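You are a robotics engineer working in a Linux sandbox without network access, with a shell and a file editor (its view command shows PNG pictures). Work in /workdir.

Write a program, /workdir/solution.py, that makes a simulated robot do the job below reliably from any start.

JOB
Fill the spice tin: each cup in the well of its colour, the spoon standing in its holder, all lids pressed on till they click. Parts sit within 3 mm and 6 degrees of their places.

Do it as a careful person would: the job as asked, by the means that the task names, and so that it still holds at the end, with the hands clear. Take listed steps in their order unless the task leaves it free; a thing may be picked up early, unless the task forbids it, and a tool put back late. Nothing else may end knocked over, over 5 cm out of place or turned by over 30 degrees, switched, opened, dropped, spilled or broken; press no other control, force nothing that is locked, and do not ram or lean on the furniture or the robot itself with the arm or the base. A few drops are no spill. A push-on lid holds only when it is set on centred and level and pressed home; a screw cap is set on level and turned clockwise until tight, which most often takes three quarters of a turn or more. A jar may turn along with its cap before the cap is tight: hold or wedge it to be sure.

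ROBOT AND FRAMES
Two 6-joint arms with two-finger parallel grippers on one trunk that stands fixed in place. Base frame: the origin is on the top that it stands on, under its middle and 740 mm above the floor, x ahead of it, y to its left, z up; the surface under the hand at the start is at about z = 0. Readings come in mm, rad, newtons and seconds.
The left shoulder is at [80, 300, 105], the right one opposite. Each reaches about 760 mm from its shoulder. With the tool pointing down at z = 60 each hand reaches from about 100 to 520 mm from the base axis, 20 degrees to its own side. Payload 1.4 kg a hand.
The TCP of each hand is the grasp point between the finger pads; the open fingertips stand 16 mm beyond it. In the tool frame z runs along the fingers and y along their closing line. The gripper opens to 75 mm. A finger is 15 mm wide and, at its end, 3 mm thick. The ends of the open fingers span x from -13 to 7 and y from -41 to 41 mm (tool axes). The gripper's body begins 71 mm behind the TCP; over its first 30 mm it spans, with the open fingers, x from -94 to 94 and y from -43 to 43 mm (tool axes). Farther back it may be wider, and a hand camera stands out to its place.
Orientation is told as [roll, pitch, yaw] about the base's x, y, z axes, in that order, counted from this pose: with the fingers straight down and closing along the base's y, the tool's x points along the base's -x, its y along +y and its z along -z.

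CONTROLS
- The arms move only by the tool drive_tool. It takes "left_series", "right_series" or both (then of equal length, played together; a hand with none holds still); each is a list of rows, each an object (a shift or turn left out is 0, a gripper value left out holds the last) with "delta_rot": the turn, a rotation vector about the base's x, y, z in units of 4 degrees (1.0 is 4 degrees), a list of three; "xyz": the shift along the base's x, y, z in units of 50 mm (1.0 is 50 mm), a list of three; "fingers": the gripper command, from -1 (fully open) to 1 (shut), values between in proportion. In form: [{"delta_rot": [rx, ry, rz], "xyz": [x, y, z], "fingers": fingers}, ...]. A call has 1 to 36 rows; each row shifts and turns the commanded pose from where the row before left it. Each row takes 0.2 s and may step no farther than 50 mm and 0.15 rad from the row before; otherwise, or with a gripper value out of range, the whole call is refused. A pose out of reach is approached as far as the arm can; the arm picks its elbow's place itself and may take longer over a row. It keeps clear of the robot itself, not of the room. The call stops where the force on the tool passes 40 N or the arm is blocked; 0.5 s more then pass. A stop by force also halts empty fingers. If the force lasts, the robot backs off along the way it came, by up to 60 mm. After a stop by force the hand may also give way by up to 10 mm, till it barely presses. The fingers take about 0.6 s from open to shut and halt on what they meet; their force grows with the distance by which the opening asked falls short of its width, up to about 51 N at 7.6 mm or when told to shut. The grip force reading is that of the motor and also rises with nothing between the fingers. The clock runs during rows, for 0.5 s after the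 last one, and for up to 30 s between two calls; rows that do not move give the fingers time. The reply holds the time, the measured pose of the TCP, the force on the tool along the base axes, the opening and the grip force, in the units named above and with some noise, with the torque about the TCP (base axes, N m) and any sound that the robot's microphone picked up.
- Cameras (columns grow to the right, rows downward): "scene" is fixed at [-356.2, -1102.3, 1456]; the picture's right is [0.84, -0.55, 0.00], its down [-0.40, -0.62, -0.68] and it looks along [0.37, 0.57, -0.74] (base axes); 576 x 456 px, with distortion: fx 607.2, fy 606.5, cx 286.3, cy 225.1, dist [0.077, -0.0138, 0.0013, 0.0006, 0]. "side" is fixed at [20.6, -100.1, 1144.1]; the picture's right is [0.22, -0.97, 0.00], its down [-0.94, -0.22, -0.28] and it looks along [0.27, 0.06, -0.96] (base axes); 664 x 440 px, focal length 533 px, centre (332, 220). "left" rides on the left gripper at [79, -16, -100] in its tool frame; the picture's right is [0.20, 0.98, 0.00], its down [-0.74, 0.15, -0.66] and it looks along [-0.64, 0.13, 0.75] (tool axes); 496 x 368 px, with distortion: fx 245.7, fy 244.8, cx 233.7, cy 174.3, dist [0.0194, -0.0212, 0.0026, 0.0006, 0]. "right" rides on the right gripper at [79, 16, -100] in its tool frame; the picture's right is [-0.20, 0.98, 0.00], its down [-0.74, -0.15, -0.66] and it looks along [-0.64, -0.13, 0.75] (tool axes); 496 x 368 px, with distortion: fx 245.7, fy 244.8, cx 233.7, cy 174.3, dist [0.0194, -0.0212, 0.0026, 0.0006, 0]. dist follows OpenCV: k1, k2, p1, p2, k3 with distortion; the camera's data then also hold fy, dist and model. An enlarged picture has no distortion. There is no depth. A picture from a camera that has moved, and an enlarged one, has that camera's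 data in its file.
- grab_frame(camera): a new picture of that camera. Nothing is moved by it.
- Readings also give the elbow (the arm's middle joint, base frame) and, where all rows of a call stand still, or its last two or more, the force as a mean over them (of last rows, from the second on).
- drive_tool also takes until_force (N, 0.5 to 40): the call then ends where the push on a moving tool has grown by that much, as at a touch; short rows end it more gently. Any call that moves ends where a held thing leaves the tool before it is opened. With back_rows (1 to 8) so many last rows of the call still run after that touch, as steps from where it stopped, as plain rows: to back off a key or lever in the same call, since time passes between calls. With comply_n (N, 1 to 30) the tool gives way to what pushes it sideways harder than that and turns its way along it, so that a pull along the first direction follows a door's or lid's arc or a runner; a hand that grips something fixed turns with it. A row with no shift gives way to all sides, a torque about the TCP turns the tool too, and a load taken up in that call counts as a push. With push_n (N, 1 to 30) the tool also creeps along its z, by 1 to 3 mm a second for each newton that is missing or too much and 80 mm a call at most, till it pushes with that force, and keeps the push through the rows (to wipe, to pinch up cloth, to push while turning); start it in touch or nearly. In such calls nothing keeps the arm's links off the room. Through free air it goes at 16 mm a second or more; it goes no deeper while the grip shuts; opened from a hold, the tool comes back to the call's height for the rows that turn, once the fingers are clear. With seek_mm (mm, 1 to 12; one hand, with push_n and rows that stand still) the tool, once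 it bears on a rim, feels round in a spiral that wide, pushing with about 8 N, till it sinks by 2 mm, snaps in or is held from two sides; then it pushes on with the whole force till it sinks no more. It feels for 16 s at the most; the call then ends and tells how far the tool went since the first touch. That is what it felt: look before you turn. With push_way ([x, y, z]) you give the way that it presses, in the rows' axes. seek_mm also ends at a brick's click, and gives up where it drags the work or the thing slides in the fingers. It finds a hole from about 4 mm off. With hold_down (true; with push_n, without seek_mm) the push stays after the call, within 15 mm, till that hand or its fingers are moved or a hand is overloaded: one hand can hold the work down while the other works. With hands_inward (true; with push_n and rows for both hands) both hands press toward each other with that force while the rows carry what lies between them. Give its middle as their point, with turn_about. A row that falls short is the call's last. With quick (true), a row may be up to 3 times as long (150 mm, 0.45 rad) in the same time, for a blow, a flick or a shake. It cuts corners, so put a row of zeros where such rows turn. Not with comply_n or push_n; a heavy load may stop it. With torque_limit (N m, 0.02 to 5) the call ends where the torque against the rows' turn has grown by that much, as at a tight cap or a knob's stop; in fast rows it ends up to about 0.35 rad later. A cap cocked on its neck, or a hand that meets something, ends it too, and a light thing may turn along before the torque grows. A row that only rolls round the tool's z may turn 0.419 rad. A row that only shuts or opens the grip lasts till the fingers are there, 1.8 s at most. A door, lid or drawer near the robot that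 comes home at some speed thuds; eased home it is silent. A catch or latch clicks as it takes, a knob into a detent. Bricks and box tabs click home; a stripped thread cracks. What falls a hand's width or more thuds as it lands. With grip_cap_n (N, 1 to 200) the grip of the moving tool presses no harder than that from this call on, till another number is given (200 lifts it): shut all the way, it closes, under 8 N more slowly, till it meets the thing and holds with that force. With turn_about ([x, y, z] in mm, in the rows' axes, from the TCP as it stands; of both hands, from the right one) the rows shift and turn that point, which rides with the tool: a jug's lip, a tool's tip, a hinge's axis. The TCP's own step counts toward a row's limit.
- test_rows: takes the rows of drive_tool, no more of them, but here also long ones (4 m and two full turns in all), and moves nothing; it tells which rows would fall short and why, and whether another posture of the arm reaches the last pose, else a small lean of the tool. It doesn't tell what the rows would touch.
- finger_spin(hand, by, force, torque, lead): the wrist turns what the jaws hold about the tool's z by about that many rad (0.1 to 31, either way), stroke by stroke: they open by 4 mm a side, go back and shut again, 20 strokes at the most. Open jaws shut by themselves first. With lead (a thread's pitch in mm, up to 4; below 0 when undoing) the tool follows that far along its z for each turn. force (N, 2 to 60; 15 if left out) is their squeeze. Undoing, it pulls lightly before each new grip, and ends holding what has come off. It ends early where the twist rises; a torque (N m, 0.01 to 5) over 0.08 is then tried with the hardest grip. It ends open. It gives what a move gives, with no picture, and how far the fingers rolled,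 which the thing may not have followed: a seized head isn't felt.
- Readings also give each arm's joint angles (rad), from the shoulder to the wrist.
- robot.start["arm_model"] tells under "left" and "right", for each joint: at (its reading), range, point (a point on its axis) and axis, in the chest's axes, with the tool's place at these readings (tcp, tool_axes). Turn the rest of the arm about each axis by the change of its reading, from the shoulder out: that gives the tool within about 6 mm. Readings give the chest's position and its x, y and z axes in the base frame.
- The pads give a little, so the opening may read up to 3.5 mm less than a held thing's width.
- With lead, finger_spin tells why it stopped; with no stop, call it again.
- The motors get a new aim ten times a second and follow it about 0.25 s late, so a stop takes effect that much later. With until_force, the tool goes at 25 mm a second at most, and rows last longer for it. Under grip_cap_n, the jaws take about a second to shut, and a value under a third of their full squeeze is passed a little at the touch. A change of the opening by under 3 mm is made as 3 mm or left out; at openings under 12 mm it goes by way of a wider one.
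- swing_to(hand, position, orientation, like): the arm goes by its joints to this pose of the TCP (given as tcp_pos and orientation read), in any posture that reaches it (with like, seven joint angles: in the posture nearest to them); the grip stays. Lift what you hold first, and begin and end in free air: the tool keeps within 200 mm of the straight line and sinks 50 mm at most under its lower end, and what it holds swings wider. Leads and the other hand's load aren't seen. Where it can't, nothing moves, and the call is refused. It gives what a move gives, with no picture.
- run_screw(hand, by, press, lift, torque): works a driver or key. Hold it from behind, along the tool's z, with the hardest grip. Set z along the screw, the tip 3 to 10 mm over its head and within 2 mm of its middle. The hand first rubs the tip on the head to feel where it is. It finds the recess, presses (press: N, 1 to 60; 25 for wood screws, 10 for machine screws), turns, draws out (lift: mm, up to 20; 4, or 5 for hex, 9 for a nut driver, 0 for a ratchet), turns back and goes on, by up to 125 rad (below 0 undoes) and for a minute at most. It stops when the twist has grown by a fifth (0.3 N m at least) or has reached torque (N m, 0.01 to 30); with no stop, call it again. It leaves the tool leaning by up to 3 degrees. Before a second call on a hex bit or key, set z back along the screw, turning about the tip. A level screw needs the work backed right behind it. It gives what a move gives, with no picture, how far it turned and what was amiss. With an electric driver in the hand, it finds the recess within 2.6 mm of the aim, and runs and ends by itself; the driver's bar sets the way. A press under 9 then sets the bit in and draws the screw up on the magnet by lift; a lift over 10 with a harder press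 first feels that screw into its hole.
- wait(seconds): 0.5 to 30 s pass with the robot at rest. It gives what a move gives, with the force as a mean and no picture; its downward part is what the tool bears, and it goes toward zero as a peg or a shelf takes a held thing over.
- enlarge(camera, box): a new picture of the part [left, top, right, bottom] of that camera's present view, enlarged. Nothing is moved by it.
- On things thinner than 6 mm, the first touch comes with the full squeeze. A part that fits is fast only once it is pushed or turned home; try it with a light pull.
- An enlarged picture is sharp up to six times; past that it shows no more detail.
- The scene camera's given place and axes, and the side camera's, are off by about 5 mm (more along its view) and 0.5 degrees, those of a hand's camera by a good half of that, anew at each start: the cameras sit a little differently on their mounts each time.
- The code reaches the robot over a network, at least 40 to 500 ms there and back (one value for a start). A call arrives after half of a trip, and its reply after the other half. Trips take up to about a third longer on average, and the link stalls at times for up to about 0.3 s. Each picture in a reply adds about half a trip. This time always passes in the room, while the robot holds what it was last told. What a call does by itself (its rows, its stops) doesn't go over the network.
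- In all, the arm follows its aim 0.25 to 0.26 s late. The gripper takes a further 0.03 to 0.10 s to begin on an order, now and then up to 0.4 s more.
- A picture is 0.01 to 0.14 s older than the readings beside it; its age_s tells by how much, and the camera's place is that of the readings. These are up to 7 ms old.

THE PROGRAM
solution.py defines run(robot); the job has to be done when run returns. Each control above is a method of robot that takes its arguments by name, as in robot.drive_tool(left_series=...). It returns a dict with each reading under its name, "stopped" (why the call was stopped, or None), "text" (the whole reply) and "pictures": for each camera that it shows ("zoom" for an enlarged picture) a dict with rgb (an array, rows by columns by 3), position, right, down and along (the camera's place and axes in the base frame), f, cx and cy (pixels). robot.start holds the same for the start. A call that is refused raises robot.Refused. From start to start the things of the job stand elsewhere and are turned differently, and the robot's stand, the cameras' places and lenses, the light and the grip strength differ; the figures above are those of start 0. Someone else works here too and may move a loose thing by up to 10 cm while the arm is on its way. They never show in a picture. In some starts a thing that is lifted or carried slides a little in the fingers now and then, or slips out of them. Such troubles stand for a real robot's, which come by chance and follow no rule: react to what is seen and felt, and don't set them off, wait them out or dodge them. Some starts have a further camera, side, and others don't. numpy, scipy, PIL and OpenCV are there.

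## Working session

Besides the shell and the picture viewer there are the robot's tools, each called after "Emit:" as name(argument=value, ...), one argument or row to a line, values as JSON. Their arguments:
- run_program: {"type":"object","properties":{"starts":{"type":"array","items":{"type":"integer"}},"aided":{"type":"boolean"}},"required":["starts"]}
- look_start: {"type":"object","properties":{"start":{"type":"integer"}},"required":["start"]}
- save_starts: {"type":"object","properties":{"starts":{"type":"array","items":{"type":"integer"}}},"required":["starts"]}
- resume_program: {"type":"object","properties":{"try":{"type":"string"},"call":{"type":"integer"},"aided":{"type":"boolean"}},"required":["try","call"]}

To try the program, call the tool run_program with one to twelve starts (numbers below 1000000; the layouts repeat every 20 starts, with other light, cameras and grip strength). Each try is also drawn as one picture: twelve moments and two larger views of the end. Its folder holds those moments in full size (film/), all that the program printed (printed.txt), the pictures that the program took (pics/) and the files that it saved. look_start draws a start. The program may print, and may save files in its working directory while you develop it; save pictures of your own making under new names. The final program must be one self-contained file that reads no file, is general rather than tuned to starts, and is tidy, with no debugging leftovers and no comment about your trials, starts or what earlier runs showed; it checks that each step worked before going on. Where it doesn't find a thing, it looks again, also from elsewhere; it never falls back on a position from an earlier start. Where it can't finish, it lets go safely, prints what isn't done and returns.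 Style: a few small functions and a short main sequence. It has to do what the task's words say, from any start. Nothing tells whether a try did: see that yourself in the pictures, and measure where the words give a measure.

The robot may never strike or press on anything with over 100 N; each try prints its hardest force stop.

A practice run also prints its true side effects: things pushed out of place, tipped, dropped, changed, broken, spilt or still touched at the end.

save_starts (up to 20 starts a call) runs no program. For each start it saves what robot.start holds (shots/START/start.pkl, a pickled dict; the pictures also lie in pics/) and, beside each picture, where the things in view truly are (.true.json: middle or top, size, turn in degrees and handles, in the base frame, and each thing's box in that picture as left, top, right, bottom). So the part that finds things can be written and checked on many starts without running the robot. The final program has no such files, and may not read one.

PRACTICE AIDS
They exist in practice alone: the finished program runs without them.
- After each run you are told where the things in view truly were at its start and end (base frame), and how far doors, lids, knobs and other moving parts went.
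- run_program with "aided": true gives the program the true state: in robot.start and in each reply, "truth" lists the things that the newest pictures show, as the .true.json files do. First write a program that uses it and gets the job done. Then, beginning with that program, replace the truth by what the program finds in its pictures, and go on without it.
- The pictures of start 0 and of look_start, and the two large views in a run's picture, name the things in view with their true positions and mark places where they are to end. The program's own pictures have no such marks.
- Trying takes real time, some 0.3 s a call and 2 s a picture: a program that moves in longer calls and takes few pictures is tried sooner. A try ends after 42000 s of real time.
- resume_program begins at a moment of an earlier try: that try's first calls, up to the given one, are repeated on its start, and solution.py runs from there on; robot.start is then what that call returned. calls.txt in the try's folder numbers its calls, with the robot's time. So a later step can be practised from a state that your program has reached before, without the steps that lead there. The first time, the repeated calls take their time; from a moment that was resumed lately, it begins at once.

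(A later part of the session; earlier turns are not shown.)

```bash
cd /workdir && cat src/g_handle.py src/c_things.py
```

```text
# ---------------------------------------------------------------- planning a grasp

LEANS = ((10, 15, 20), (25,), (30,), (35,))      # of the fingers; the first are preferred
ANY_LEAN = sum(LEANS, ()) + (5,)
# How near the robot lets the left TCP come to its base, by the turn of the hand from pointing away from it.
NEAREST = (-45, -30, -15, 0, 15, 30, 45, 70), (128, 165, 182, 182, 150, 102, 116, 136)
# A thing's way from start to goal: the yaw that it asks for, if any, the fingers' lean, the pinch point in the
# tool frame, and the tool's axes at both ends.
Grasp = collections.namedtuple("Grasp", "arm start goal yaw lean pad take leave")


def hand_points(arm, opening):
    """Points on the outside of the fingers, the palm and the camera, in the tool frame."""
    z = np.array([16.5, 12, 8, 4, 0, -5, -11, -20, -30, -40])
    far, thick = -5.7 - 0.8 * (16 - z), np.interp(-z, -FINGER[3:, 2], FINGER[3:, 1])
    finger = np.vstack([np.c_[7.3 + part * (far - 7.3), thick * share, z]
                        for part, share in ((0, 0), (0, 1), (0.5, 1), (1, 0.7))])
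    corners = np.array(list(itertools.product((-1, 0, 1), repeat=3)))
    camera = [79, -16 if arm.side == "left" else 16, -100] + 14 * corners
    return np.vstack(both_fingers(finger, opening) + [camera, [0, 0, -80] + corners * [40, 45, 15]])


def room_to_robot(scene, arm, tcp, axes, lean):
    """How far the TCP stays outside the zones that the robot keeps clear round itself."""
    turn = wrap(yaw_of(axes) - bearing(tcp - arm.chain.base))
    nearest = np.interp(turn if arm is scene.left else -turn, *NEAREST) * (0.9 + lean / 100)
    return min(apart(tcp, arm.chain.base) - nearest, apart(tcp, scene.other(arm).chain.base) - 150)


def best_axes(scene, arm, thing, foot, lean, pad, opening, enough, yaw=None):
    """The reachable way to hold the thing at `foot` that leaves the hand most room, and that room.

    The fingers lean away from the arm's base or across that way; given `yaw`, roughly toward that."""
    if apart(foot, arm.chain.base) > 450 + 5 * lean:
        return None, -np.inf
    pinch, hand, options = foot + UP * thing.grip.height, hand_points(arm, opening) - pad, []
    near = [each for each in scene.things
            if each is not thing and apart(each.pose()[0], foot) < 170 + each.shape.radius]
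    pressing = 45 * (foot[2] > 30)          # to press on a lid, the hand is told to go nearer to the base
    for turn in range(-90, 91, 6) if yaw is None else range(-36, 37, 6):
        axes = tool_axes(turn + (bearing(foot - arm.chain.base) if yaw is None else yaw), lean)
        points = pinch + hand @ axes.T
        room = min([each.gap(points) for each in near]
                   + [points[:, 2].min() + 10, np.linalg.norm(points[:, :2], axis=1).min() - 80, enough,
                      room_to_robot(scene, arm, pinch - axes @ pad, axes, lean) - pressing])
        options.append((room - abs(turn) / 50, room, axes))
    for _, room, axes in sorted(options, key=lambda option: -option[0])[:20]:
        tcp = pinch - axes @ pad
        if all(arm.reaches(tcp + UP * rise, axes) for rise in (thing.grip.carry + 8 - foot[2], 0)):
            return axes, room
    return None, -np.inf


def plan_grasp(scene, arm, thing, start, goal, leans, yaw=None):
    """How the arm can take the thing at `start` and set it down at `goal`; None if it cannot."""
    pads, plans = thing.grip.pads, []
    for lean, (x, z) in itertools.product(leans, pads):
        pad = np.array([x, 0, z])
        leave, room = best_axes(scene, arm, thing, goal, lean, pad, thing.grip.width + 5, 6)
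        take, space = best_axes(scene, arm, thing, start, lean, pad, open_for(thing), 12, yaw)
        score = min(room, space / 2) - abs(lean - leans[0]) / 6 - pads.index((x, z)) / 3
        if room > 0.5 and space > (0.5 if thing.parent else 3):
            plans.append((score, Grasp(arm, start, goal, yaw, lean, pad, take, leave)))
            if score > 4:
                break
    return max(plans, key=lambda plan: plan[0], default=(0, None))[1]


def open_for(thing):
    """How wide the fingers open round it. Between the cups in the tin there is little room."""
    return min(thing.grip.width + (6 if thing.shape is CUP and isinstance(thing.parent, Thing) else 26), FULL_OPEN)


def room_at(scene, thing, place):
    """How far the thing would be from all others, if it stood there."""
    return min(apart(place, each.place) - each.shape.radius - thing.shape.radius
               for each in scene.loose() if each is not thing)


def free_spots(scene, thing):
    return [np.array(spot) for spot in scene.spots if room_at(scene, thing, spot) > 8]


# ---------------------------------------------------------------- handling

def park(scene, arm):
    place = np.array([300.0, 420.0 if arm is scene.left else -450.0, 140.0])
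    if np.linalg.norm(arm.place - place) > 30:
        arm.swing(place, tool_axes(0, 10))


def make_way(scene, arm):
    park(scene, scene.other(arm))


def expect(scene, arm, thing):
    """Look closely, and make sure that the thing is there and is what it seemed to be."""
    name = thing.name
    if thing not in scene.look(arm, thing):
        if thing in scene.things:
            scene.forget(thing)
        raise Trouble(f"the {name} is not to be seen")
    if thing.name != name:
        raise Trouble(f"what seemed to be {name} is {thing.name}")


def holds(arm, thing):
    return -4 < arm.width - thing.grip.width < 3


def pinch_place(thing, grasp):
    """Where the TCP is when it pinches the thing."""
    return thing.pose()[0] + UP * thing.grip.height - grasp.take @ grasp.pad


def headroom(thing):
    """How far over its pinch the hand hovers."""
    return thing.grip.carry - thing.pose()[0][2]


def hover(scene, thing, grasp):
    """Come over the thing, look, and plan the grasp anew, till the plan stays the same."""
    arm, leans = grasp.arm, (grasp.lean, grasp.lean + 5, grasp.lean + 10)
    make_way(scene, arm)
    for _ in range(4):
        arm.swing(pinch_place(thing, grasp) + UP * headroom(thing), grasp.take, opening=open_for(thing))
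        expect(scene, arm, thing)
        was, grasp = grasp, plan_grasp(scene, arm, thing, thing.pose()[0], grasp.goal, leans, grasp.yaw)
        if grasp is None:
            break
        note("hover", thing.name, grasp.start - was.start, grasp.lean, arm.shift)
        if apart(grasp.start, was.start) < 15 and np.linalg.norm(rotvec(grasp.take @ was.take.T)) < 0.25:
            return grasp
    raise Trouble(f"the {thing.name} is not where the {arm.side} hand can take it")


def straddle(scene, thing, grasp):
    """Bring the open fingers down on both sides of the thing."""
    arm = grasp.arm

    def miss():
        return (arm.place - pinch_place(thing, grasp)) @ turned(yaw_of(arm.axes))

    for _ in range(5):
        arm.land(pinch_place(thing, grasp) + UP * 18, grasp.take, headroom(thing) - 28)
        expect(scene, arm, thing)
        note("over", thing.name, miss(), arm.shift[2])
        if apart(thing.pose()[0], grasp.start) > 20:
            raise Trouble(f"the {thing.name} is not where it was")
        if (np.abs(miss()[:2]) < [1.8, 2.5]).all():
            break
    arm.lift(-miss()[2])
    note("down", miss())
    if np.linalg.norm(miss()) > 3.5:
        arm.settle(pinch_place(thing, grasp), grasp.take, headroom(thing) - 10, 1.5)
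    if miss()[2] > 4:
        raise Trouble(f"the fingers do not come down round the {thing.name}")


def pick(scene, thing, grasp):
    arm, grasp = grasp.arm, hover(scene, thing, grasp)
    straddle(scene, thing, grasp)
    arm.grip(0, grip_cap_n=30 if thing.shape is CUP else 200)
    if not holds(arm, thing):
        arm.grip(open_for(thing))
        raise Trouble(f"the fingers missed the {thing.name}")
    hold(thing, grasp)
    scene.look(arm, thing)
    note("gripped", arm.width, thing.parent.place - grasp.pad, np.degrees(rotvec(thing.parent.axes)))
    arm.lift(headroom(thing))
    check_hold(scene, arm)
    note("lifted", thing.parent.place - grasp.pad, np.degrees(rotvec(thing.parent.axes)))


def hold(thing, grasp):
    """From now on the thing rides between the arm's fingers."""
    arm = grasp.arm
    pinch = Body(arm.local(thing.world(UP * thing.grip.height)), parent=arm)
    thing.attach(pinch)
    pinch.place[1] = 0
    pinch.axes = rot(np.cross(thing.axes[:, 2], thing.axes[:, 2] * [1, 0, 1]))
    if isinstance(thing, Spoon):         # the pinch turns its bowl flat to the pads
        thing.shape, thing.axes = SPOON, thing.axes @ turned(wrap(yaw_of(arm.axes) + 90 - yaw_of(thing.pose()[1]), 180))
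    arm.held, arm.grasp, arm.clicked = thing, grasp, False


def check_hold(scene, arm, target=None):
    """Look, and make sure that the held thing is still held, and that its target shows."""
    seen = scene.look(arm, target and arm.held)
    if arm.held not in seen or not holds(arm, arm.held):
        raise Trouble(f"the {arm.held.name} is no longer held properly")
    if target and target not in seen:
        scene.forget(target)
        raise Trouble(f"the {target.name} is not where it was")


def holding_pose(arm, foot, axes):
    """The tool pose, close to `axes`, in which the held thing stands upright on `foot`."""
    place, own = arm.held.pose()
    axes = rot(np.cross(axes @ arm.axes.T @ own[:, 2], UP)) @ axes
    return foot - axes @ arm.local(place), axes


def carry(arm, goal, axes):
    arm.swing(*holding_pose(arm, at_height(goal, arm.held.grip.carry + 3), axes))


def let_go(arm, parent, opening):
    arm.grip(opening)
    arm.held.attach(parent)
    arm.held = None


def rise_clear(scene, arm):
    """Raise the hand above all that stands about."""
    top = max([60] + [thing.pose()[0][2] + thing.shape.height for thing in scene.packed()])
    lacking = top + 19 - arm.world(hand_points(arm, arm.width))[:, 2].min()
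    if lacking > 3:
        arm.lift(lacking)


def set_down(scene, arm, foot, axes):
    """Stand the held thing on a tray or on the table, at about `foot`."""
    thing = arm.held
    carry(arm, foot, axes)
    scene.look(arm)
    places = [foot + [x, y, 0] for x, y in itertools.product(range(-12, 13, 3), repeat=2)]
    foot = max(places, key=lambda place: min(room_at(scene, thing, place), 14) - apart(place, foot) / 10)
    if room_at(scene, thing, foot) < 4:
        raise Trouble(f"there is no room for the {thing.name}")
    arm.land(*holding_pose(arm, foot - 3 * UP, axes), thing.grip.carry - foot[2])
    let_go(arm, None, open_for(thing))
    thing.place, thing.axes = at_height(thing.place, foot[2]), turned(yaw_of(thing.axes))
    rise_clear(scene, arm)
    expect(scene, arm, thing)


def put_away(scene, arm):
    """Stand the held thing where it came from, or on the nearest free spot."""
    thing, grasp = arm.held, arm.grasp
    make_way(scene, arm)
    spots = free_spots(scene, thing) + [grasp.start] * (room_at(scene, thing, grasp.start) > 4)
    for spot in sorted(spots, key=lambda spot: apart(spot, grasp.start)):
        axes, room = best_axes(scene, arm, thing, spot, grasp.lean, grasp.pad, open_for(thing), 12, yaw_of(grasp.take))
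        if room > 3:
            return set_down(scene, arm, spot, axes)
    raise Trouble(f"there is nowhere to stand the {thing.name}")


def carry_over(scene, arm, goal):
    carry(arm, goal, arm.grasp.leave)
    check_hold(scene, arm, scene.tin)
    note("top", arm.held.pose()[0] - goal, np.degrees(arm.held.pose()[1][:2, 2]))


def insert(arm, base, seat, depth, within, look):
    """Lower the held thing on to its seat, a place in the frame of `base` that lies `depth` below its mouth."""
    def miss():
        return arm.held.pose()[0] - base.world(seat)

    aim = arm.held.grip.ahead * heading(yaw_of(arm.grasp.leave))
    for attempt in range(8):
        above = base.world(seat) + aim + UP * (depth + 6)
        arm.settle(*holding_pose(arm, above, arm.grasp.leave), arm.held.grip.carry - above[2], 0.7 * within)
        note("settled", miss())
        look()
        note("mouth", miss(), np.degrees(arm.held.pose()[1][:2, 2]), true(None, arm.held))
        if apart(miss(), aim) < within * (1 + attempt / 6):
            arm.lift(-miss()[2] - 4)
            skid = unit(at_height(miss(), 0))
            look()
            note("sunk", miss(), np.degrees(arm.held.pose()[1][:2, 2]), arm.force, true(None, arm.held))
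            if miss()[2] < 0.6 * depth + attempt / 10 and np.hypot(*miss()[:2]) < 3:
                return
            aim = aim - 0.6 * skid
        if arm.clicked:
            return
    raise Trouble(f"the {arm.held.name} does not go in")


# ---------------------------------------------------------------- the things

# A shape has its origin in the middle of its foot. Rings are round edges: (x, y, z, radius, side), where side
# is 0 for all round, 1 for the near side alone and -1 for the far side. Tubes are its bulk: (x, y, bottom, top,
# inner radius, outer radius). Posts are tubes whose sides show.
Shape = collections.namedtuple("Shape", "rings tubes posts radius height grip")
# The height and the width at which a thing is pinched; the points (x, z in the tool frame) that may pinch it; the
# height at which its foot travels, above all that it passes over even as the arm sags; and how far ahead of its
# seat it is aimed, since the soft wrist lets it slide off one side of a rim more readily than off the other.
Grip = collections.namedtuple("Grip", "height width pads carry ahead")
TRAY = 4.0
WELLS = {"turmeric": np.zeros(3), "urad": 61.3 * heading(-30), "mustard": 61.3 * heading(30),
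         "chilli": 61.3 * heading(-90), "cumin": 61.3 * heading(-150), "fennel": 61.3 * heading(90),
         "masoor": 61.3 * heading(150)}          # in the order of the instruction sheet
HOLDER = np.array([82.2, 0.0, 29.3])              # the mouth of the spoon's holder
TIN = Shape([(x, y, 11.7, 25.7, 0) for x, y, _ in WELLS.values()]
            + [(0, 0, 50, 96, 0), (0, 0, 50, 95, 0), (82.2, 0, 28.6, 3.25, 0), (82.2, 0, 29, 5.5, -1)],
            [(0, 0, 0, 50, 95, 96)], [(82.2, 0, 12, 28.5, 0, 5.8)], 96, 50, None)
CUP = Shape([(0, 0, 42, 28, 0), (0, 0, 42, 26.5, 0)], [(0, 0, 0, 42, 0, 28)], [], 28, 42,
            Grip(38.5, 56, [(-1, 10), (-3.5, 10), (-5.5, 10), (1.5, 10)], 78, 0))
LID = Shape([(0, 0, 6, 29, 0), (0, 0, 3.6, 25.3, 0), (0, 0, 6.8, 4.6, 1), (0, 0, 23.5, 5.65, -1)], [],
            [(0, 0, 11, 22.5, 0, 6)], 29, 24, Grip(17, 12, [(1, 10)], 80, 0.7))
BIG_LID = Shape([(0, 0, 30.4, 85.2, 0), (0, 0, 28, 95.3, -1), (0, 0, 12.3, 96.2, 1), (0, 0, 9.5, 98.2, 1),
                 (0, 0, 31.4, 11.1, 1), (0, 0, 51.5, 12.2, -1)], [(0, 0, 0, 28, 88, 95.3)],
                [(0, 0, 35, 50.5, 0, 12.6)], 100, 52, Grip(43, 25, [(1, 10)], 98, 0))
SPOON = Shape([(0, 0, 0, 2.5, 1)], [(0, 0, 36, 51, 0, 2)], [(0, 0, 0, 32, 0, 2.5)], 8, 53,
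              Grip(43, 6, [(-2, 7)], 72, -0.7))
HANDLE = SPOON._replace(rings=[(0, 0, 0, 2, 1)], tubes=[], posts=[(0, 0, 0.6, 25, 0, 2.5)])
SPOON_IN_STAND = SPOON._replace(rings=[(0, 0, 0, 6.8, 1), (0, 0, 15.9, 3.76, 0), (0, 0, 15.9, 6.8, -1)],
                                posts=[(0, 0, 0, 15.5, 0, 6.8), (0, 0, 16, 32, 0, 2.5)])
BOWL, BOWL_SIZE = np.array([-2.1, 0, 42.9]), np.array([4.7, 7.5, 10.1])    # half an ellipsoid, hollow toward -x
FINGER = np.array([[-39.4, 1, -26.1], [-5.7, 0, 15.9], [6.7, 0, 16], [7.2, 2.7, 17.1], [7.3, 7.7, -11],
                   [7.3, 19.6, -39.4]])           # outline from the camera's side; y counts from the pad


def both_fingers(points, opening):
    return [(points + [0, opening / 2, 0]) * [1, side, 1] for side in (1, -1)]


def stroke(start, end, count):
    """Points along a straight edge, and its direction at each."""
    parts = (np.arange(count)[:, None] + 0.7) / (count + 0.4)
    return start + parts * (end - start), np.tile(unit(end - start), (count, 1))


class Thing(Body):
    def __init__(self, name, shape, place, axes=np.eye(3), parent=None, light=0.0):
        super().__init__(place, axes, parent)
        self.name, self.shape, self.grip = name, shape, shape and shape.grip
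        self.light = light       # of a cup: its brightness in the view that gave it its name
        self.proof = 0.0         # how much of it has matched, summed over all views
        self.seated = False      # whether it has been seen to sit right in the tin

    def corners(self, margin):
        """Points all round its foot and its top."""
        circle = (self.shape.radius + margin) * heading(np.arange(0, 360, 30))
        return self.world(np.vstack([circle, circle + UP * self.shape.height]))

    def overlaps(self, other):
        """Whether the two stand where both cannot."""
        mine, theirs = self.pose()[0], other.pose()[0]
        return abs(mine[2] - theirs[2]) < 20 and apart(mine, theirs) < self.shape.radius + other.shape.radius - 12

    def gap(self, points):
        """How near the points come to it, or to the room under it."""
        points, gaps = self.local(points), []
        for x, y, _, top, inner, outer in self.shape.tubes + self.shape.posts:
            reach = np.linalg.norm(points[:, :2] - [x, y], axis=1)
            aside, above = np.maximum(inner - reach, reach - outer), points[:, 2] - top
            gaps.append(np.where((aside > 0) & (above > 0), np.hypot(aside, above), np.maximum(aside, above)).min())
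        return min(gaps)

    def edges(self, eye):
        """Points and directions of the edges that may show from `eye`; all in the thing's frame."""
        found = []
        for x, y, z, radius, side in self.shape.rings:
            angles = np.linspace(-180, 180, int(12 * np.sqrt(radius)), endpoint=False)
            angles = angles[side * heading(angles)[:, 0] >= 0.45 * abs(side)] + bearing(eye - [x, y, 0])
            found.append(([x, y, z] + radius * heading(angles), heading(angles + 90)))
        for x, y, bottom, top, _, radius in self.shape.posts:
            for side in radius * heading(bearing(eye - [x, y, 0]) + np.array([-90, 90])):
                found.append(stroke(side + [x, y, bottom], side + [x, y, top], int((top - bottom) / 2) + 1))
        return [np.vstack(part) for part in zip(*found)]

    def hides(self, points, eye, margin):
        """Which points it hides from `eye`, if it were thicker by `margin`."""
        points, eye = self.local(points), self.local(eye)
        hidden, rays = np.zeros(len(points), bool), eye - points
        for x, y, bottom, top, inner, outer in self.shape.tubes + self.shape.posts:
            ends = (np.array([[bottom - margin], [top + margin]]) - points[:, 2]) / (rays[:, 2] + 1e-6)
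            first, last = np.sort(np.clip(ends, 0, 1), axis=0)
            start, way = points[:, :2] - [x, y], rays[:, :2]
            closest = np.clip(-(start * way).sum(1) / (way * way).sum(1), first, last)
            reach = np.linalg.norm(start + np.array([closest, first, last])[..., None] * way, axis=2)
            hidden |= (last > first) & (reach[0] < outer + margin) & (reach.max(0) > inner + margin)
        return hidden


class Spoon(Thing):
    def edges(self, eye):
        """Those of its handle, the rim of its bowl, and the outline of the bowl's back."""
        found, circle = [super().edges(eye)], heading(np.arange(0, 360, 12))[:, :2]
        for facing in (np.array([1, 0, 0]), unit((eye - BOWL) / BOWL_SIZE)):
            across = unit(np.cross(facing, UP))
            points = circle @ [across, np.cross(across, facing)]
            points = points[(points[:, 0] >= 0) & (points[:, 2] > -0.9)]
            found.append((BOWL + points * BOWL_SIZE, unit(np.cross(facing, points) * BOWL_SIZE)))
        return [np.vstack(part) for part in zip(*found)]


class Fingers(Thing):
    def __init__(self, arm):
        super().__init__("fingers", None, np.zeros(3), parent=arm)

    def edges(self, eye):
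        found = [stroke(start, end, count) for outline in both_fingers(FINGER, self.parent.width)
                 for start, end, count in zip(outline, outline[1:], (12, 3, 2, 8, 10))]
        return [np.vstack(part) for part in zip(*found)]
```

```bash
cd /workdir && cat src/b_arm.py src/f_scene.py; cat build.sh x5.py x11.py; cat src/z_dev.py
```

```text
# ---------------------------------------------------------------- the arms

JOINTS = [0, 1, 3, 4, 5, 6]                       # the readings that belong to real joints
PLAY = np.array([7, 18, 18, 13, 11, 11]) / 1000   # rad by which friction holds each joint back
STIFFNESS = np.array([80, 80, 80, 10, 10, 10]) * 1000     # N mm for each rad that a joint lags
FULL_OPEN = 75.0
LEAST_BEND = 0.7                                  # reading of the elbow; the arm is straight at about 0.25


class Chain:
    """Kinematics of one arm."""

    def __init__(self, model, chest):
        self.rest = np.array(model["at"])[JOINTS]
        self.limits = np.array(model["range"])[JOINTS]
        self.points = np.array(model["point"])[JOINTS] + chest
        self.axes = unit(np.array(model["axis"])[JOINTS])
        self.tcp = np.array(model["tcp"]) + chest
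        self.tool = Rotation.from_matrix(np.array(model["tool_axes"]).T).as_matrix()
        self.base = self.points[0]

    def forward(self, q):
        """TCP, tool axes and Jacobian (with 200 mm to a rad of turn)."""
        turn, shift, points, axes = np.eye(3), np.zeros(3), [], []
        for point, axis, angle in zip(self.points, self.axes, q - self.rest):
            points.append(turn @ point + shift)
            axes.append(turn @ axis)
            turn = turn @ rot(axis * angle)
            shift = points[-1] - turn @ point
        tcp, axes = turn @ self.tcp + shift, np.array(axes)
        return tcp, turn @ self.tool, np.vstack([np.cross(axes, tcp - points).T, 200 * axes.T])

    def nearest(self, tcp, axes, q=None, margin=0.0):
        """The joint angles that come nearest to a pose, and whether they reach it."""
        if q is None:
            q = self.rest.copy()
            q[0] = self.axes[0, 2] * np.radians(bearing(tcp - self.base))
        for _ in range(30):
            here, now, jacobian = self.forward(q)
            error = np.r_[tcp - here, 200 * rotvec(axes @ now.T)]
            if np.linalg.norm(error) < 0.02:
                return q, True
            step = np.linalg.solve(jacobian.T @ jacobian + 4 * np.eye(6), jacobian.T @ error)
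            q = np.clip(q + step / max(1, 2 * np.abs(step).max()),
                        self.limits[:, 0] + margin, self.limits[:, 1] - margin)
        return q, False


class Arm(Body):
    """One arm. Its pose is that of the TCP: the readings, corrected by what its camera has seen."""

    def __init__(self, robot, side):
        super().__init__(np.zeros(3))
        self.robot, self.side = robot, side
        self.chain = Chain(robot.start["arm_model"][side], np.array(robot.start["chest position"]))
        self.skew, self.shift = np.eye(3), np.zeros(3)   # true pose against the readings
        self.mount = np.zeros(3)                         # true place of the camera against the given one
        self.gain = np.ones(3, np.float32)               # white balance of the camera
        self.slack = np.zeros(6)                         # command minus joint angle
        self.way, self.lead = np.ones(6), PLAY           # how the joints ran in the last landing
        self.yaw_doubt = 0.05 ** 2                       # variance of the skew about z
        self.tilt_sums = np.eye(8, 9) / 4                # normal equations for the skew about x and y
        self.looked = np.full(6, np.inf)                 # the joint angles at its last look
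        self.held, self.grasp = None, None               # what it holds, and how
        self.clicked = False                             # whether a lid has clicked since it last took something
        self.read(robot.start)

    def read(self, reply):
        self.read_tcp = np.array(reply[self.side + "_tcp_pos"])
        self.read_axes = Rotation.from_euler("xyz", reply[self.side + "_orientation"]).as_matrix() @ DOWN
        self.place, self.axes = self.read_tcp + self.shift, self.skew @ self.read_axes
        self.width = reply[self.side + "_grip_width"]
        self.force = np.array(reply[self.side + "_contact_force"])
        coarse = np.array(reply[self.side + "_joint angles"])[JOINTS]
        here, _, jacobian = self.chain.forward(coarse)
        self.q = coarse + np.linalg.pinv(jacobian[:3]) @ (self.read_tcp - here)

    def moved(self):
        return np.abs(self.q - self.looked).max()

    def tilt_rows(self):
        """How a lean of the arm's base and an offset of each joint would tilt the hand about x and y."""
        return np.c_[np.eye(2), self.chain.forward(self.q)[2][3:5] / 200]

    def foresee(self):
        """Far from the posture of the last look, expect the height as read and the tilt that all looks suggest."""
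        usual = self.tilt_rows() @ np.linalg.solve(self.tilt_sums[:, :8], self.tilt_sums[:, 8])
        part = 1 - np.exp(-2 * self.moved())
        self.axes = rot(part * np.r_[usual - rotvec(self.skew)[:2], 0]) @ self.axes
        self.place = self.place - part * self.shift * UP

    def learn(self, weight):
        """Keep what a fit has changed in the pose as the correction of the readings."""
        self.skew, self.shift = self.axes @ self.read_axes.T, self.place - self.read_tcp
        if self.moved() > 0.15:
            self.tilt_sums += weight * self.tilt_rows().T @ np.c_[self.tilt_rows(), rotvec(self.skew)[:2]]
        self.looked = self.q

    def adjust(self, shift):
        """Take the hand to be elsewhere than was thought."""
        self.place, self.shift = self.place + shift, self.shift + shift

    def nearest(self, tcp, axes, near=None, margin=0.0):
        return self.chain.nearest(tcp - self.shift, self.skew.T @ axes, near, margin)

    def reaches(self, tcp, axes):
        """Whether the pose can be had clear of the joints' limits, and with the elbow bent enough to steer finely."""
        q, reached = self.nearest(tcp, axes, margin=0.07)
        return reached and q[2] > LEAST_BEND

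    def solve(self, tcp, axes, near=None):
        q, reached = self.nearest(tcp, axes, near)
        if not reached:
            raise Trouble(f"the {self.side} hand cannot reach {np.round(tcp)}")
        return q

    def drive(self, commands, opening=None, rest=0, **options):
        """Play joint commands as rows, and keep track of the slack in each joint."""
        command = self.q + self.slack
        last, rows = self.chain.forward(command), []
        for command in commands:
            pose = self.chain.forward(command)
            shift, turn = pose[0] - last[0], rotvec(pose[1] @ last[1].T)
            parts = int(max(np.linalg.norm(shift) / 48, np.linalg.norm(turn) / 0.145)) + 1
            rows += [{"xyz": list(shift / 50 / parts), "delta_rot": list(np.degrees(turn) / 4 / parts)}] * parts
            last = pose
        rows += [{"xyz": [0, 0, 0]}] * rest
        if opening is not None:
            rows = [dict(row, fingers=float(np.clip(1 - 2 * opening / FULL_OPEN, -1, 1))) for row in rows]
        for first in range(0, len(rows), 36):
            try:
                reply = self.robot.drive_tool(**{self.side + "_series": rows[first:first + 36]}, **options)
            except self.robot.Refused as refusal:
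                raise Trouble(str(refusal)) from refusal
            self.read(reply)
            self.clicked |= "snap" in str(reply.get("heard"))
            if reply["stopped"]:
                self.slack = np.zeros(6)
                raise Trouble(reply["stopped"])
        self.slack = command - self.q
        if "out of reach" in reply["text"]:          # the command has stayed where the arm could get to
            self.slack = np.clip(self.slack, -PLAY, PLAY)

    def follow(self, path, **options):
        """Go through joint postures, leading each joint by its friction."""
        commands, last, lead, before = [], self.q, self.slack.copy(), self.q
        for q in path:
            moves = np.abs(q - last) > 0.001
            lead = np.where(moves, np.sign(q - last) * PLAY, lead)
            last = np.where(moves, q, last)
            commands.append(last + lead)
        self.drive(commands, rest=2, **options)
        slid = (np.abs(self.q - before) > 0.01) & (np.abs(self.q - path[-1]) < 0.05)
        self.slack += np.where(slid, 0.3 * (lead - self.slack), 0)

    def swing(self, tcp, axes, **options):
        """Move to a pose in free air, on a straight line as far as the arm's reach allows."""
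        goal, path, ends = self.solve(tcp, axes), [self.q], []
        for place, own in ((self.place, self.axes), (tcp, axes)):
            ends.append((wrap(yaw_of(own) - bearing(place - self.chain.base)), turned(-yaw_of(own)) @ own))
        (twist, lean), (last_twist, last_lean) = ends
        count = int(max(np.linalg.norm(tcp - self.place) / 30, np.abs(goal - self.q).max() / 0.1)) + 2
        for step in range(1, count):
            part = step / count
            place = self.place + part * (tcp - self.place)
            yaw = bearing(place - self.chain.base) + twist + part * (last_twist - twist)
            q, reached = self.nearest(place, turned(yaw) @ rot(part * rotvec(last_lean @ lean.T)) @ lean, path[-1])
            path.append(q if reached else path[-1] + (goal - path[-1]) / (count - step + 1))
        self.follow(path[1:] + [goal], **options)

    def plumb_line(self, tcp, axes, heights):
        """The postures at these heights over a pose, and which joints have a way to run between them."""
        path = np.array([self.nearest(tcp + UP * height, axes, self.q)[0] for height in heights])
        return path, np.abs(path[-1] - path[0]) > 0.0004 * min(abs(heights[-1] - heights[0]), 30)

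    def lift(self, height, **options):
        """Go straight up, or down. Joints with hardly any way are left alone, as they would jump."""
        path, runs = self.plumb_line(self.place, self.axes, np.linspace(0, height, int(abs(height) / 9) + 2))
        way = np.sign(path[-1] - path[0])
        lead = np.where(self.slack * way > 0, way * np.minimum(self.slack * way, 2.5 * PLAY), way * PLAY)
        self.drive([np.where(runs, q + lead, self.q + self.slack) for q in path[1:]], rest=1, **options)

    def land(self, tcp, axes, rise):
        """Come straight down on a pose from `rise` above it. Up there, joints with hardly any way take a run-up."""
        goal = self.solve(tcp, axes, self.q)
        path, runs = self.plumb_line(tcp, axes, np.linspace(rise, 0, int(rise / 9) + 2))
        way = np.where(runs, np.sign(goal - path[0]), 1)
        lead = np.where(way == self.way, self.lead, way * PLAY)
        stays, now = ~runs & (np.abs(goal - self.q) < 0.0012), self.q + self.slack
        if tcp[2] + rise > self.place[2] + 5:
            self.lift(tcp[2] + rise - self.place[2])
        top = np.where(runs, path[0] - way * PLAY, now)
        run_up = [goal - PLAY - 0.03] * 2 + [goal + lead - back for back in (0.02, 0.01, 0, 0)]
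        self.drive([np.where(runs | stays, top, q) for q in run_up]
                   + [np.where(stays, now, np.where(runs, q, goal) + lead) for q in path], rest=1)
        if np.linalg.norm(self.place - tcp) > 25:
            raise Trouble(f"the {self.side} hand does not get to {np.round(tcp)}")
        wanted = lead + 0.4 * np.where(stays, 0, self.slack - lead)
        self.way, self.lead = way, way * np.clip(way * wanted, PLAY / 4, 2 * PLAY)
        self.slack += self.lead - wanted            # what friction cannot explain is a drift of the command

    def settle(self, tcp, axes, rise, within):
        """Land again and again, till the readings show the TCP close to its goal."""
        for attempt in range(5):
            self.land(tcp, axes, rise)
            if apart(self.place, tcp) < within * (1 + attempt / 4) and abs(self.place[2] - tcp[2]) < 2.5:
                return

    def press(self, forces):
        """Press straight down, harder and harder, till something clicks."""
        before = self.q + self.slack
        give = -self.chain.forward(self.q)[2][2] / STIFFNESS
        for force in forces:
            self.drive([before + give * (force - 3), before + give * force], rest=2)
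            note("press", force, self.force, self.place)
            if self.clicked:
                break
        self.drive([before + give * force / 2, before])

    def grip(self, opening, **options):
        self.drive([], opening=opening, rest=4, **options)


# ---------------------------------------------------------------- what is where

FARTHEST = 515.0          # x of the hands' reach; what shows beyond it is drawn on the instruction sheet


class Scene:
    """What the hands' cameras have seen so far."""

    def __init__(self, robot):
        self.robot, self.things, self.tin = robot, [], None
        self.left, self.right = Arm(robot, "left"), Arm(robot, "right")
        self.spots = set()           # places on the table and the left tray where a thing can be stood
        self.last_seen = {}          # by name: where a thing that has been lost was last seen
        self.last_look = {}          # for each arm: its place, and where it saw which loose things

    def other(self, arm):
        return self.right if arm is self.left else self.left

    def loose(self, name=None):
        return [thing for thing in self.things if thing.parent is None and name in (None, thing.name)]

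    def packed(self, name=None):
        return [thing for thing in self.things
                if thing.parent is not None and thing.rides_on(self.tin) and name in (None, thing.name)]

    def known(self, name):
        return [thing for thing in self.loose(name) if thing.proof]

    def forget(self, thing):
        """Note that a thing is lost. A tin with something in it stays in the scene till it is seen again."""
        thing.proof, self.last_seen[thing.name] = 0, thing.pose()[0]
        if not (thing is self.tin and self.packed()):
            self.things.remove(thing)

    def frame(self, arm):
        return View(arm, self.robot.grab_frame(camera=arm.side)["pictures"][arm.side])

    def close_up(self, view, points):
        """An enlarged picture of the part of a view that holds the points, in a list; none if they fill the view."""
        pixels, size = view.pixels(points), np.array(view.size)
        half = size * max((np.ptp(pixels, axis=0) / size).max() / 2, 0.1)
        if half[0] > 0.4 * size[0]:
            return []
        middle = np.clip((pixels.min(0) + pixels.max(0)) / 2, half, size - half)
        box = [int(value) for value in np.r_[middle - half, middle + half]]
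        return [View(view.parent, self.robot.enlarge(camera=view.parent.side, box=box)["pictures"]["zoom"])]

    def look(self, arm, closely=None):
        """Take a picture, bring the scene and the arm's pose up to date, and return the things that it shows."""
        arm.foresee()
        self.centre_cups()
        view, before = self.frame(arm), poses(self.things + [arm])
        shown = self.spot(view)
        shown += [thing for thing in self.loose() if thing not in shown and (
            apart(arm.place, thing.place) < thing.shape.radius + 20 or (closely and closely.rides_on(thing)))]
        shown += self.packed() * (self.tin in shown) + [arm.held] * bool(arm.held)
        views = [view] + (self.close_up(view, closely.corners(12)) if closely in shown else [])
        main = closely if closely in self.loose() else self.tin
        if main in shown and main in before:
            support = self.best_fit(views, shown, main, before[main], 4 if main is closely else 1)
        else:
            support = fit(views, shown, self.freedom(arm, shown), self.things)
        seen = [thing for thing in shown if support[thing] > (0.47 if thing is main else 0.4)]
        if main in shown and main not in seen:          # that casts doubt on the rest
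            seen = [thing for thing in seen if support[thing] > 0.6 or thing is arm.held]
        standing = [thing for thing in seen if thing.parent is None]
        put({body: pose for body, pose in before.items() if body not in seen + [arm] * bool(standing)})
        for thing in self.loose():
            if thing in seen:
                thing.proof += support[thing]
            elif thing not in before or self.is_gone(thing, view, seen):
                self.forget(thing)
        self.tin = next(iter(self.loose("tin")), None)
        self.straighten(arm, standing)
        return seen

    def centre_cups(self):
        """A seated cup has little play in its well: draw it back toward the middle, so that errors do not add up."""
        for cup in self.packed():
            if cup.seated and cup.shape is CUP:
                cup.place = at_height((cup.place + WELLS[cup.name]) / 2, cup.place[2])

    def best_fit(self, views, shown, main, was, least):
        """Edges can be taken for each other: fit from at least so many guesses, and more while the match is poor."""
        view, arm, freedom = views[0], views[0].parent, self.freedom(views[0].parent, shown)

        def as_spotted(stretch):
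            eye = view.pose()[0]
            arm.place = arm.place + UP * stretch * (eye - main.place)[2]
            for thing in set(shown) & set(self.loose()):
                thing.place = thing.place + at_height(stretch * (thing.place - eye), 0)

        def as_before(tilt):
            put({main: was, arm: (arm.place, rot(tilt) @ arm.axes)})
            shift = seek(brass_only(view) if main.name == "spoon" else view, *open_edges(view, main, self.things), 24)
            main.place, arm.place = main.place + at_height(shift, 0), arm.place - shift[2] * UP

        guesses = [(as_spotted, 0), (as_before, 0 * UP), (as_spotted, -0.07), (as_spotted, 0.07)]
        start, results = poses(freedom), []
        for guess, amount in guesses + [(as_before, 0.05 * heading(way)) for way in range(0, 360, 90)]:
            put(start)
            guess(amount)
            support = fit(views, shown, freedom, self.things)
            results.append(((support[main] + np.mean(list(support.values()))) / 2, support, poses(freedom)))
            match, support, best = max(results, key=lambda result: result[0])
            if len(results) >= least and match > 0.55:
                break
        put(best)
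        return support

    def freedom(self, arm, shown):
        """How unsure the turn and the place of the hand and of each shown thing are."""
        tilt = min(0.2 + 2 * arm.moved(), 4)
        freedom = {arm: ([tilt, tilt, 0], [0, 0, 2 * tilt])}
        for thing in shown:
            if thing is arm.held:
                freedom[thing.parent] = [1, 1.5, 1], [2, 0.7, 2]
            elif thing.parent is None:
                freedom[thing] = [0, 0, 3 * (thing.name in ("tin", "spoon"))], [6, 6, 0]
            elif not thing.seated:
                freedom[thing] = [3, 3, 0], [2, 2, 3]
            elif thing.shape is CUP:
                freedom[thing] = [0, 0, 0], [0.7, 0.7, 0]
        return freedom

    def spot(self, view):
        """The loose things that a view seems to show, put where it shows them; new ones join the scene."""
        low, high = Plan(view, 12), Plan(view, 46)
        cups, filled = high.discs(27.2), [thing.name for thing in self.packed()]
        tin = spot_tin([each for each in low.discs(25.7) if each[0] not in filled]
                       + [each for each in cups if each[0] in filled])
        tin = tin or (self.tin and spot_rim(Plan(view, 50), self.tin))
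        spotted = [self.enter(tin, 1000)] if tin else []
        self.tin = next(iter(self.loose("tin")), None)
        cups = [Thing(name, CUP, at_height(place, TRAY), light=light) for name, place, light in cups]
        done = [thing.name for thing in self.packed() if thing.seated and thing.shape is not LID]
        for thing in cups + spot_small_things(low):
            top = thing.world(UP * thing.shape.height)[None]
            known = spotted + [each for each in self.things if each.parent or each is self.tin]
            if thing.name not in done and thing.place[0] < FARTHEST and not any(
                    each.overlaps(thing) or each.hides(top, low.eye, 3)[0] for each in known):
                spotted.append(self.enter(thing, 1000 if thing.name == "spoon" else 45))
        return spotted

    def enter(self, thing, reach):
        """The known thing that a spotted one is, or else that one. A cup is named by its least shaded view."""
        for known in sorted(self.loose(), key=lambda each: apart(each.place, thing.place)):
            within = reach if known.name == thing.name else 28 * (known.shape is thing.shape)
            if apart(known.place, thing.place) < within:
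                known.place, known.axes = at_height(thing.place, known.place[2]), thing.axes
                known.light, known.name = max((known.light, known.name), (thing.light, thing.name))
                return known
        self.things.append(thing)
        return thing

    def is_gone(self, thing, view, seen):
        """Whether a thing that the view does not show ought to have been in it."""
        points, eye = thing.corners(3), view.pose()[0]
        plain = (unit(eye - thing.place)[2] > 0.7 and view.shows(points).all()
                 and not any(each.hides(points, eye, 3).any() for each in self.things if each is not thing))
        return thing is not self.tin and (plain or any(each.overlaps(thing) for each in seen))

    def straighten(self, arm, seen):
        """Correct the hand's yaw by how standing things seem to drift sideways as it travels."""
        was, places = self.last_look.get(arm, (None, {}))
        drifts = [thing.place - places[thing] for thing in seen if thing in places]
        if drifts and np.linalg.norm(np.median(drifts, axis=0)) < 4 + 0.1 * apart(arm.place, was):
            sideways = np.cross(UP, arm.place - was)
            gain = arm.yaw_doubt / (arm.yaw_doubt * sideways @ sideways + 3.0 ** 2)
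            turn = rot(UP * gain * (sideways @ np.median(drifts, axis=0)))
            arm.yaw_doubt = arm.yaw_doubt * (1 - gain * sideways @ sideways) + 0.002 ** 2
            for body in [arm] + seen:
                body.place, body.axes = arm.place + turn @ (body.place - arm.place), turn @ body.axes
        arm.learn(min(sum(thing.shape.radius for thing in seen) / 100, 1))
        self.last_look[arm] = arm.place, {thing: thing.place for thing in seen}


#!/bin/sh
# build.sh [experiment.py]
cd /workdir && cat src/[a-y]*.py src/z_dev.py "$@" > solution.py && python -c "import ast;ast.parse(open('solution.py').read())" && wc -l solution.py
python undefined.py
def run(robot):
    robot,S=begin(robot)
    try:
        done=[t.name for t in S.packed() if t.seated]+['lid of the '+t.parent.name for t in S.packed('lid') if t.seated]+['survey']*('STATE' in globals())
        steps=[s for s in job_steps() if s[0][4:].replace(' cup','') not in done]
        while steps and persist(S,*steps[0]): steps.pop(0)
        persist(S,'parking',park_both)
        note('END',[s[0] for s in steps][:1])
    finally: robot.save()
def run(robot):
    robot,S=begin(robot)
    try:
        done=[t.name for t in S.packed() if t.seated]+['lid of the '+t.parent.name for t in S.packed('lid') if t.seated]+['survey']*('STATE' in globals())
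        steps=[s for s in job_steps()[:4] if s[0][4:].replace(' cup','') not in done]
        while steps and persist(S,*steps[0]): steps.pop(0)
        persist(S,'parking',park_both)
        note('END',[s[0] for s in steps][:1])
    finally: robot.save()
import pickle
LOG=[]
class Spy:
    """dev only: records every call"""
    def __init__(s,robot): s.r=robot; s.start=robot.start; s.Refused=robot.Refused; s.tag=''; s.scene=None; s.n=0; s.first=0
    def __getattr__(s,name):
        f=getattr(s.r,name)
        def call(**kw):
            r=f(**kw);s.n+=1;SPY[0]=s
            st=snap(s.scene) if name=='grab_frame' and s.scene else None
            LOG.append(dict(name=name,kw=kw,tag=s.tag,r={k:({c:dict(p,rgb=cv2.imencode('.png',p['rgb'])[1]) for c,p in v.items()} if k=='pictures' and v else v) for k,v in r.items()},state=st))
            if r.get('stopped') or (name=='drive_tool' and any(w in r['text'].lower() for w in('click','sound','thud','heard'))): note('REPLY',r.get('stopped'),r.get('heard'))
            return r
        return call
    def save(s,**extra):
        b=pickle.dumps(dict(log=LOG,start=s.start,first=s.first,**extra))
        for i in range(0,len(b),35000000): open('log%02d.part'%(i//35000000),'wb').write(b[i:i+35000000])
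SPY=[None]
def snap(S):
    ix={id(t):i for i,t in enumerate(S.things)}
    def par(t):
        p=t.parent
        return None if p is None else ix[id(p)] if id(p) in ix else (p.parent.side,p.place.copy(),p.axes.copy())
    return dict(spots=set(S.spots),more=[(t.light,t.proof,t.seated) for t in S.things],gain={a.side:a.gain for a in(S.left,S.right)},things=[(t.name,t.place.copy(),t.axes.copy(),par(t)) for t in S.things],arms={a.side:(a.skew,a.shift,a.mount,a.yaw_doubt,a.slack.copy(),(S.last_look.get(a,[None])[0],a.looked)) for a in(S.left,S.right)},sums={a.side:a.tilt_sums.copy() for a in(S.left,S.right)})
def note(*a):
    t=' '.join(map(str,['[%d]'%(SPY[0].n if SPY[0] else 0),*[np.round(x,1).tolist() if isinstance(x,(np.ndarray,float)) else x for x in a]]))
    if SPY[0]: open('notes.txt','a').write(t+'\n')
    if not SPY[0] or a[0] in('TROUBLE','END'): print(t[:150],flush=True)
def report(t): note("TROUBLE",t[13:])
def restore(S,st):
    A={'left':S.left,'right':S.right};S.things=[]
    for n,p,a,par in st['things']:
        sh={'tin':TIN,'lid':LID,'big lid':BIG_LID,'spoon':SPOON}.get(n,CUP);S.things.append(Thing(n,sh,p,a) if n!='spoon' else Spoon(n,SPOON if par is not None else SPOON_IN_STAND,p,a))
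    for a in A.values(): a.held=None
    S.spots=st.get('spots',set())
    for i,t in enumerate(S.things): t.light,t.proof,t.seated=st['more'][i] if 'more' in st else (0.,2.,isinstance(st['things'][i][3],int))
    for t,(n,p,a,par) in zip(S.things,st['things']):
        if isinstance(par,int): t.parent=S.things[par]
        elif par: t.parent=Body(par[1],par[2],A[par[0]]);A[par[0]].held=t
    S.tin=next(iter(S.loose('tin')),None)
    for s,a in A.items():
        a.skew,a.shift,a.mount,a.yaw_doubt,a.slack,ll=st['arms'][s];a.place,a.axes=a.read_tcp+a.shift,a.skew@a.read_axes
        S.last_look.pop(a,None)
        if 'gain' in st: a.gain=st['gain'][s]
        a.looked=np.full(6,np.inf) if ll[1] is None else ll[1]
        if ll[0] is not None: S.last_look[a]=(ll[0],{})
        a.tilt_sums=st['sums'][s].copy() if 'sums' in st else np.r_[np.c_[1e3*np.eye(2),np.zeros((2,6)),1e3*rotvec(a.skew)[:2]],1e6*np.eye(8,9)[2:]]
def begin(robot):
    robot=Spy(robot)
    if 'STATE' in globals(): robot.start={**STATE['start'],**robot.start};robot.n=robot.first=STATE['call']
    S=Scene(robot);robot.scene=S
    if 'STATE' in globals(): restore(S,STATE['state'])
    return robot,S
def true(S,thing):
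    T=[l['r'] for l in LOG[-3:] if 'truth' in l['r']]
    if not T: return ''
    T=T[-1]['truth'];tin=[t for t in T if t['name']=='round spice tin']
    if not tin: return ''
    c,A=np.array(tin[0]['centre']),turned(tin[0]['yaw']+90)
    L=sorted([t for t in T if thing.name in t['name'].replace('clear ','') and apart(t['centre'],c)<110],key=lambda t:apart(t['centre'],thing.pose()[0]))[:1]
    return ' '.join('TRUE %s z%g t%s'%(((t['centre']-c)@A)[:2].round(1).tolist(),t['foot_top_z'][0],t.get('tilt')) for t in L)
```

```bash
cd /workdir; ls -d */ | tr '\n' ' '; ls tries 2>/dev/null | tail -22 | tr '\n' ' '; cat t44.py; cat mkstate.py; cat src/a_base.py | sed -n 1,98p
```

```text
pics/ runs/ shots/ src/ start0/ from show import *
import re
for run in sorted(sum((glob.glob('runs/%s*'%r) for r in sys.argv[1:]),[])):
    L=load(run)['log'];row=[];last=None
    for l in open(run+'/notes.txt'):
        m=re.match(r'\[(\d+)\] DONE (.*)',l)
        if not m or 'survey' in l: continue
        for e in L[int(m[1])-1::-1]:
            T=e['r'].get('truth') or [];s=[t for t in T if 'spoon' in t['name']];t=[t for t in T if t['name']=='round spice tin']
            if s and t:
                row.append('%d'%wrap(s[0]['yaw']-t[0]['yaw']));break
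    print(run[5:],' '.join(row));del L
"""mkstate.py RUN CALL -> state.py ; resume at CALL (the next call must be a grab_frame)"""
from dev import *
d=load(f'/workdir/runs/{sys.argv[1]}');n=int(sys.argv[2]);l=d['log'][n-d.get('first',0)]
assert l['state'],l['name']
st=dict(call=n,state=l['state'],start={k:v for k,v in d['start'].items() if k not in('pictures','truth')})
open('/workdir/state.py','w').write('import base64\nSTATE=pickle.loads(base64.b64decode(%r))\n'%base64.b64encode(pickle.dumps(st)))
"""Fill the spice tin: the spoon, the seven cups, their lids, and last the big lid."""
import collections
import copy
import itertools

import cv2
import numpy as np
from scipy.ndimage import gaussian_filter1d
from scipy.spatial.transform import Rotation

# Lengths are in mm and angles in degrees, except for joint angles and rotation vectors.
UP = np.array([0.0, 0.0, 1.0])
DOWN = np.diag([-1.0, 1.0, -1.0])          # tool axes with the fingers straight down


class Trouble(Exception):
    """A step did not work out."""


# ---------------------------------------------------------------- geometry

def rot(vector):
    return cv2.Rodrigues(np.asarray(vector, float))[0]


def rotvec(matrix):
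    return Rotation.from_matrix(matrix).as_rotvec()


def unit(vectors):
    return vectors / (np.linalg.norm(vectors, axis=-1, keepdims=True) + 1e-9)


def heading(degrees):
    angle = np.radians(degrees)
    return np.stack([np.cos(angle), np.sin(angle), 0 * angle], -1)


def bearing(vector):
    return np.degrees(np.arctan2(vector[1], vector[0]))


def wrap(degrees, period=360.0):
    return (degrees + period / 2) % period - period / 2


def apart(a, b):
    return float(np.hypot(a[0] - b[0], a[1] - b[1]))


def at_height(point, z):
    return np.array([point[0], point[1], z], float)


def turned(yaw):
    return rot(UP * np.radians(yaw))


def yaw_of(axes):
    return bearing(axes[:, 1]) - 90


def tool_axes(yaw, lean):
    """Tool axes: the fingers lean toward `yaw` and close level across it."""
    return turned(yaw) @ rot([0, -np.radians(lean), 0]) @ DOWN


class Body:
    """Something with a pose, which is kept in the frame of its parent."""

    def __init__(self, place, axes=np.eye(3), parent=None):
        self.place, self.axes, self.parent = np.array(place, float), axes, parent

    def pose(self):
        if self.parent is None:
            return self.place, self.axes
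        place, axes = self.parent.pose()
        return place + axes @ self.place, axes @ self.axes

    def world(self, points):
        place, axes = self.pose()
        return place + points @ axes.T

    def local(self, points):
        place, axes = self.pose()
        return (points - place) @ axes

    def attach(self, parent):
        """Ride on another parent, or on none, from now on."""
        self.place, self.axes = self.pose()
        self.parent = parent
        if parent is not None:
            self.place, self.axes = parent.local(self.place), parent.pose()[1].T @ self.axes

    def rides_on(self, other):
        return self is other or (self.parent is not None and self.parent.rides_on(other))
```

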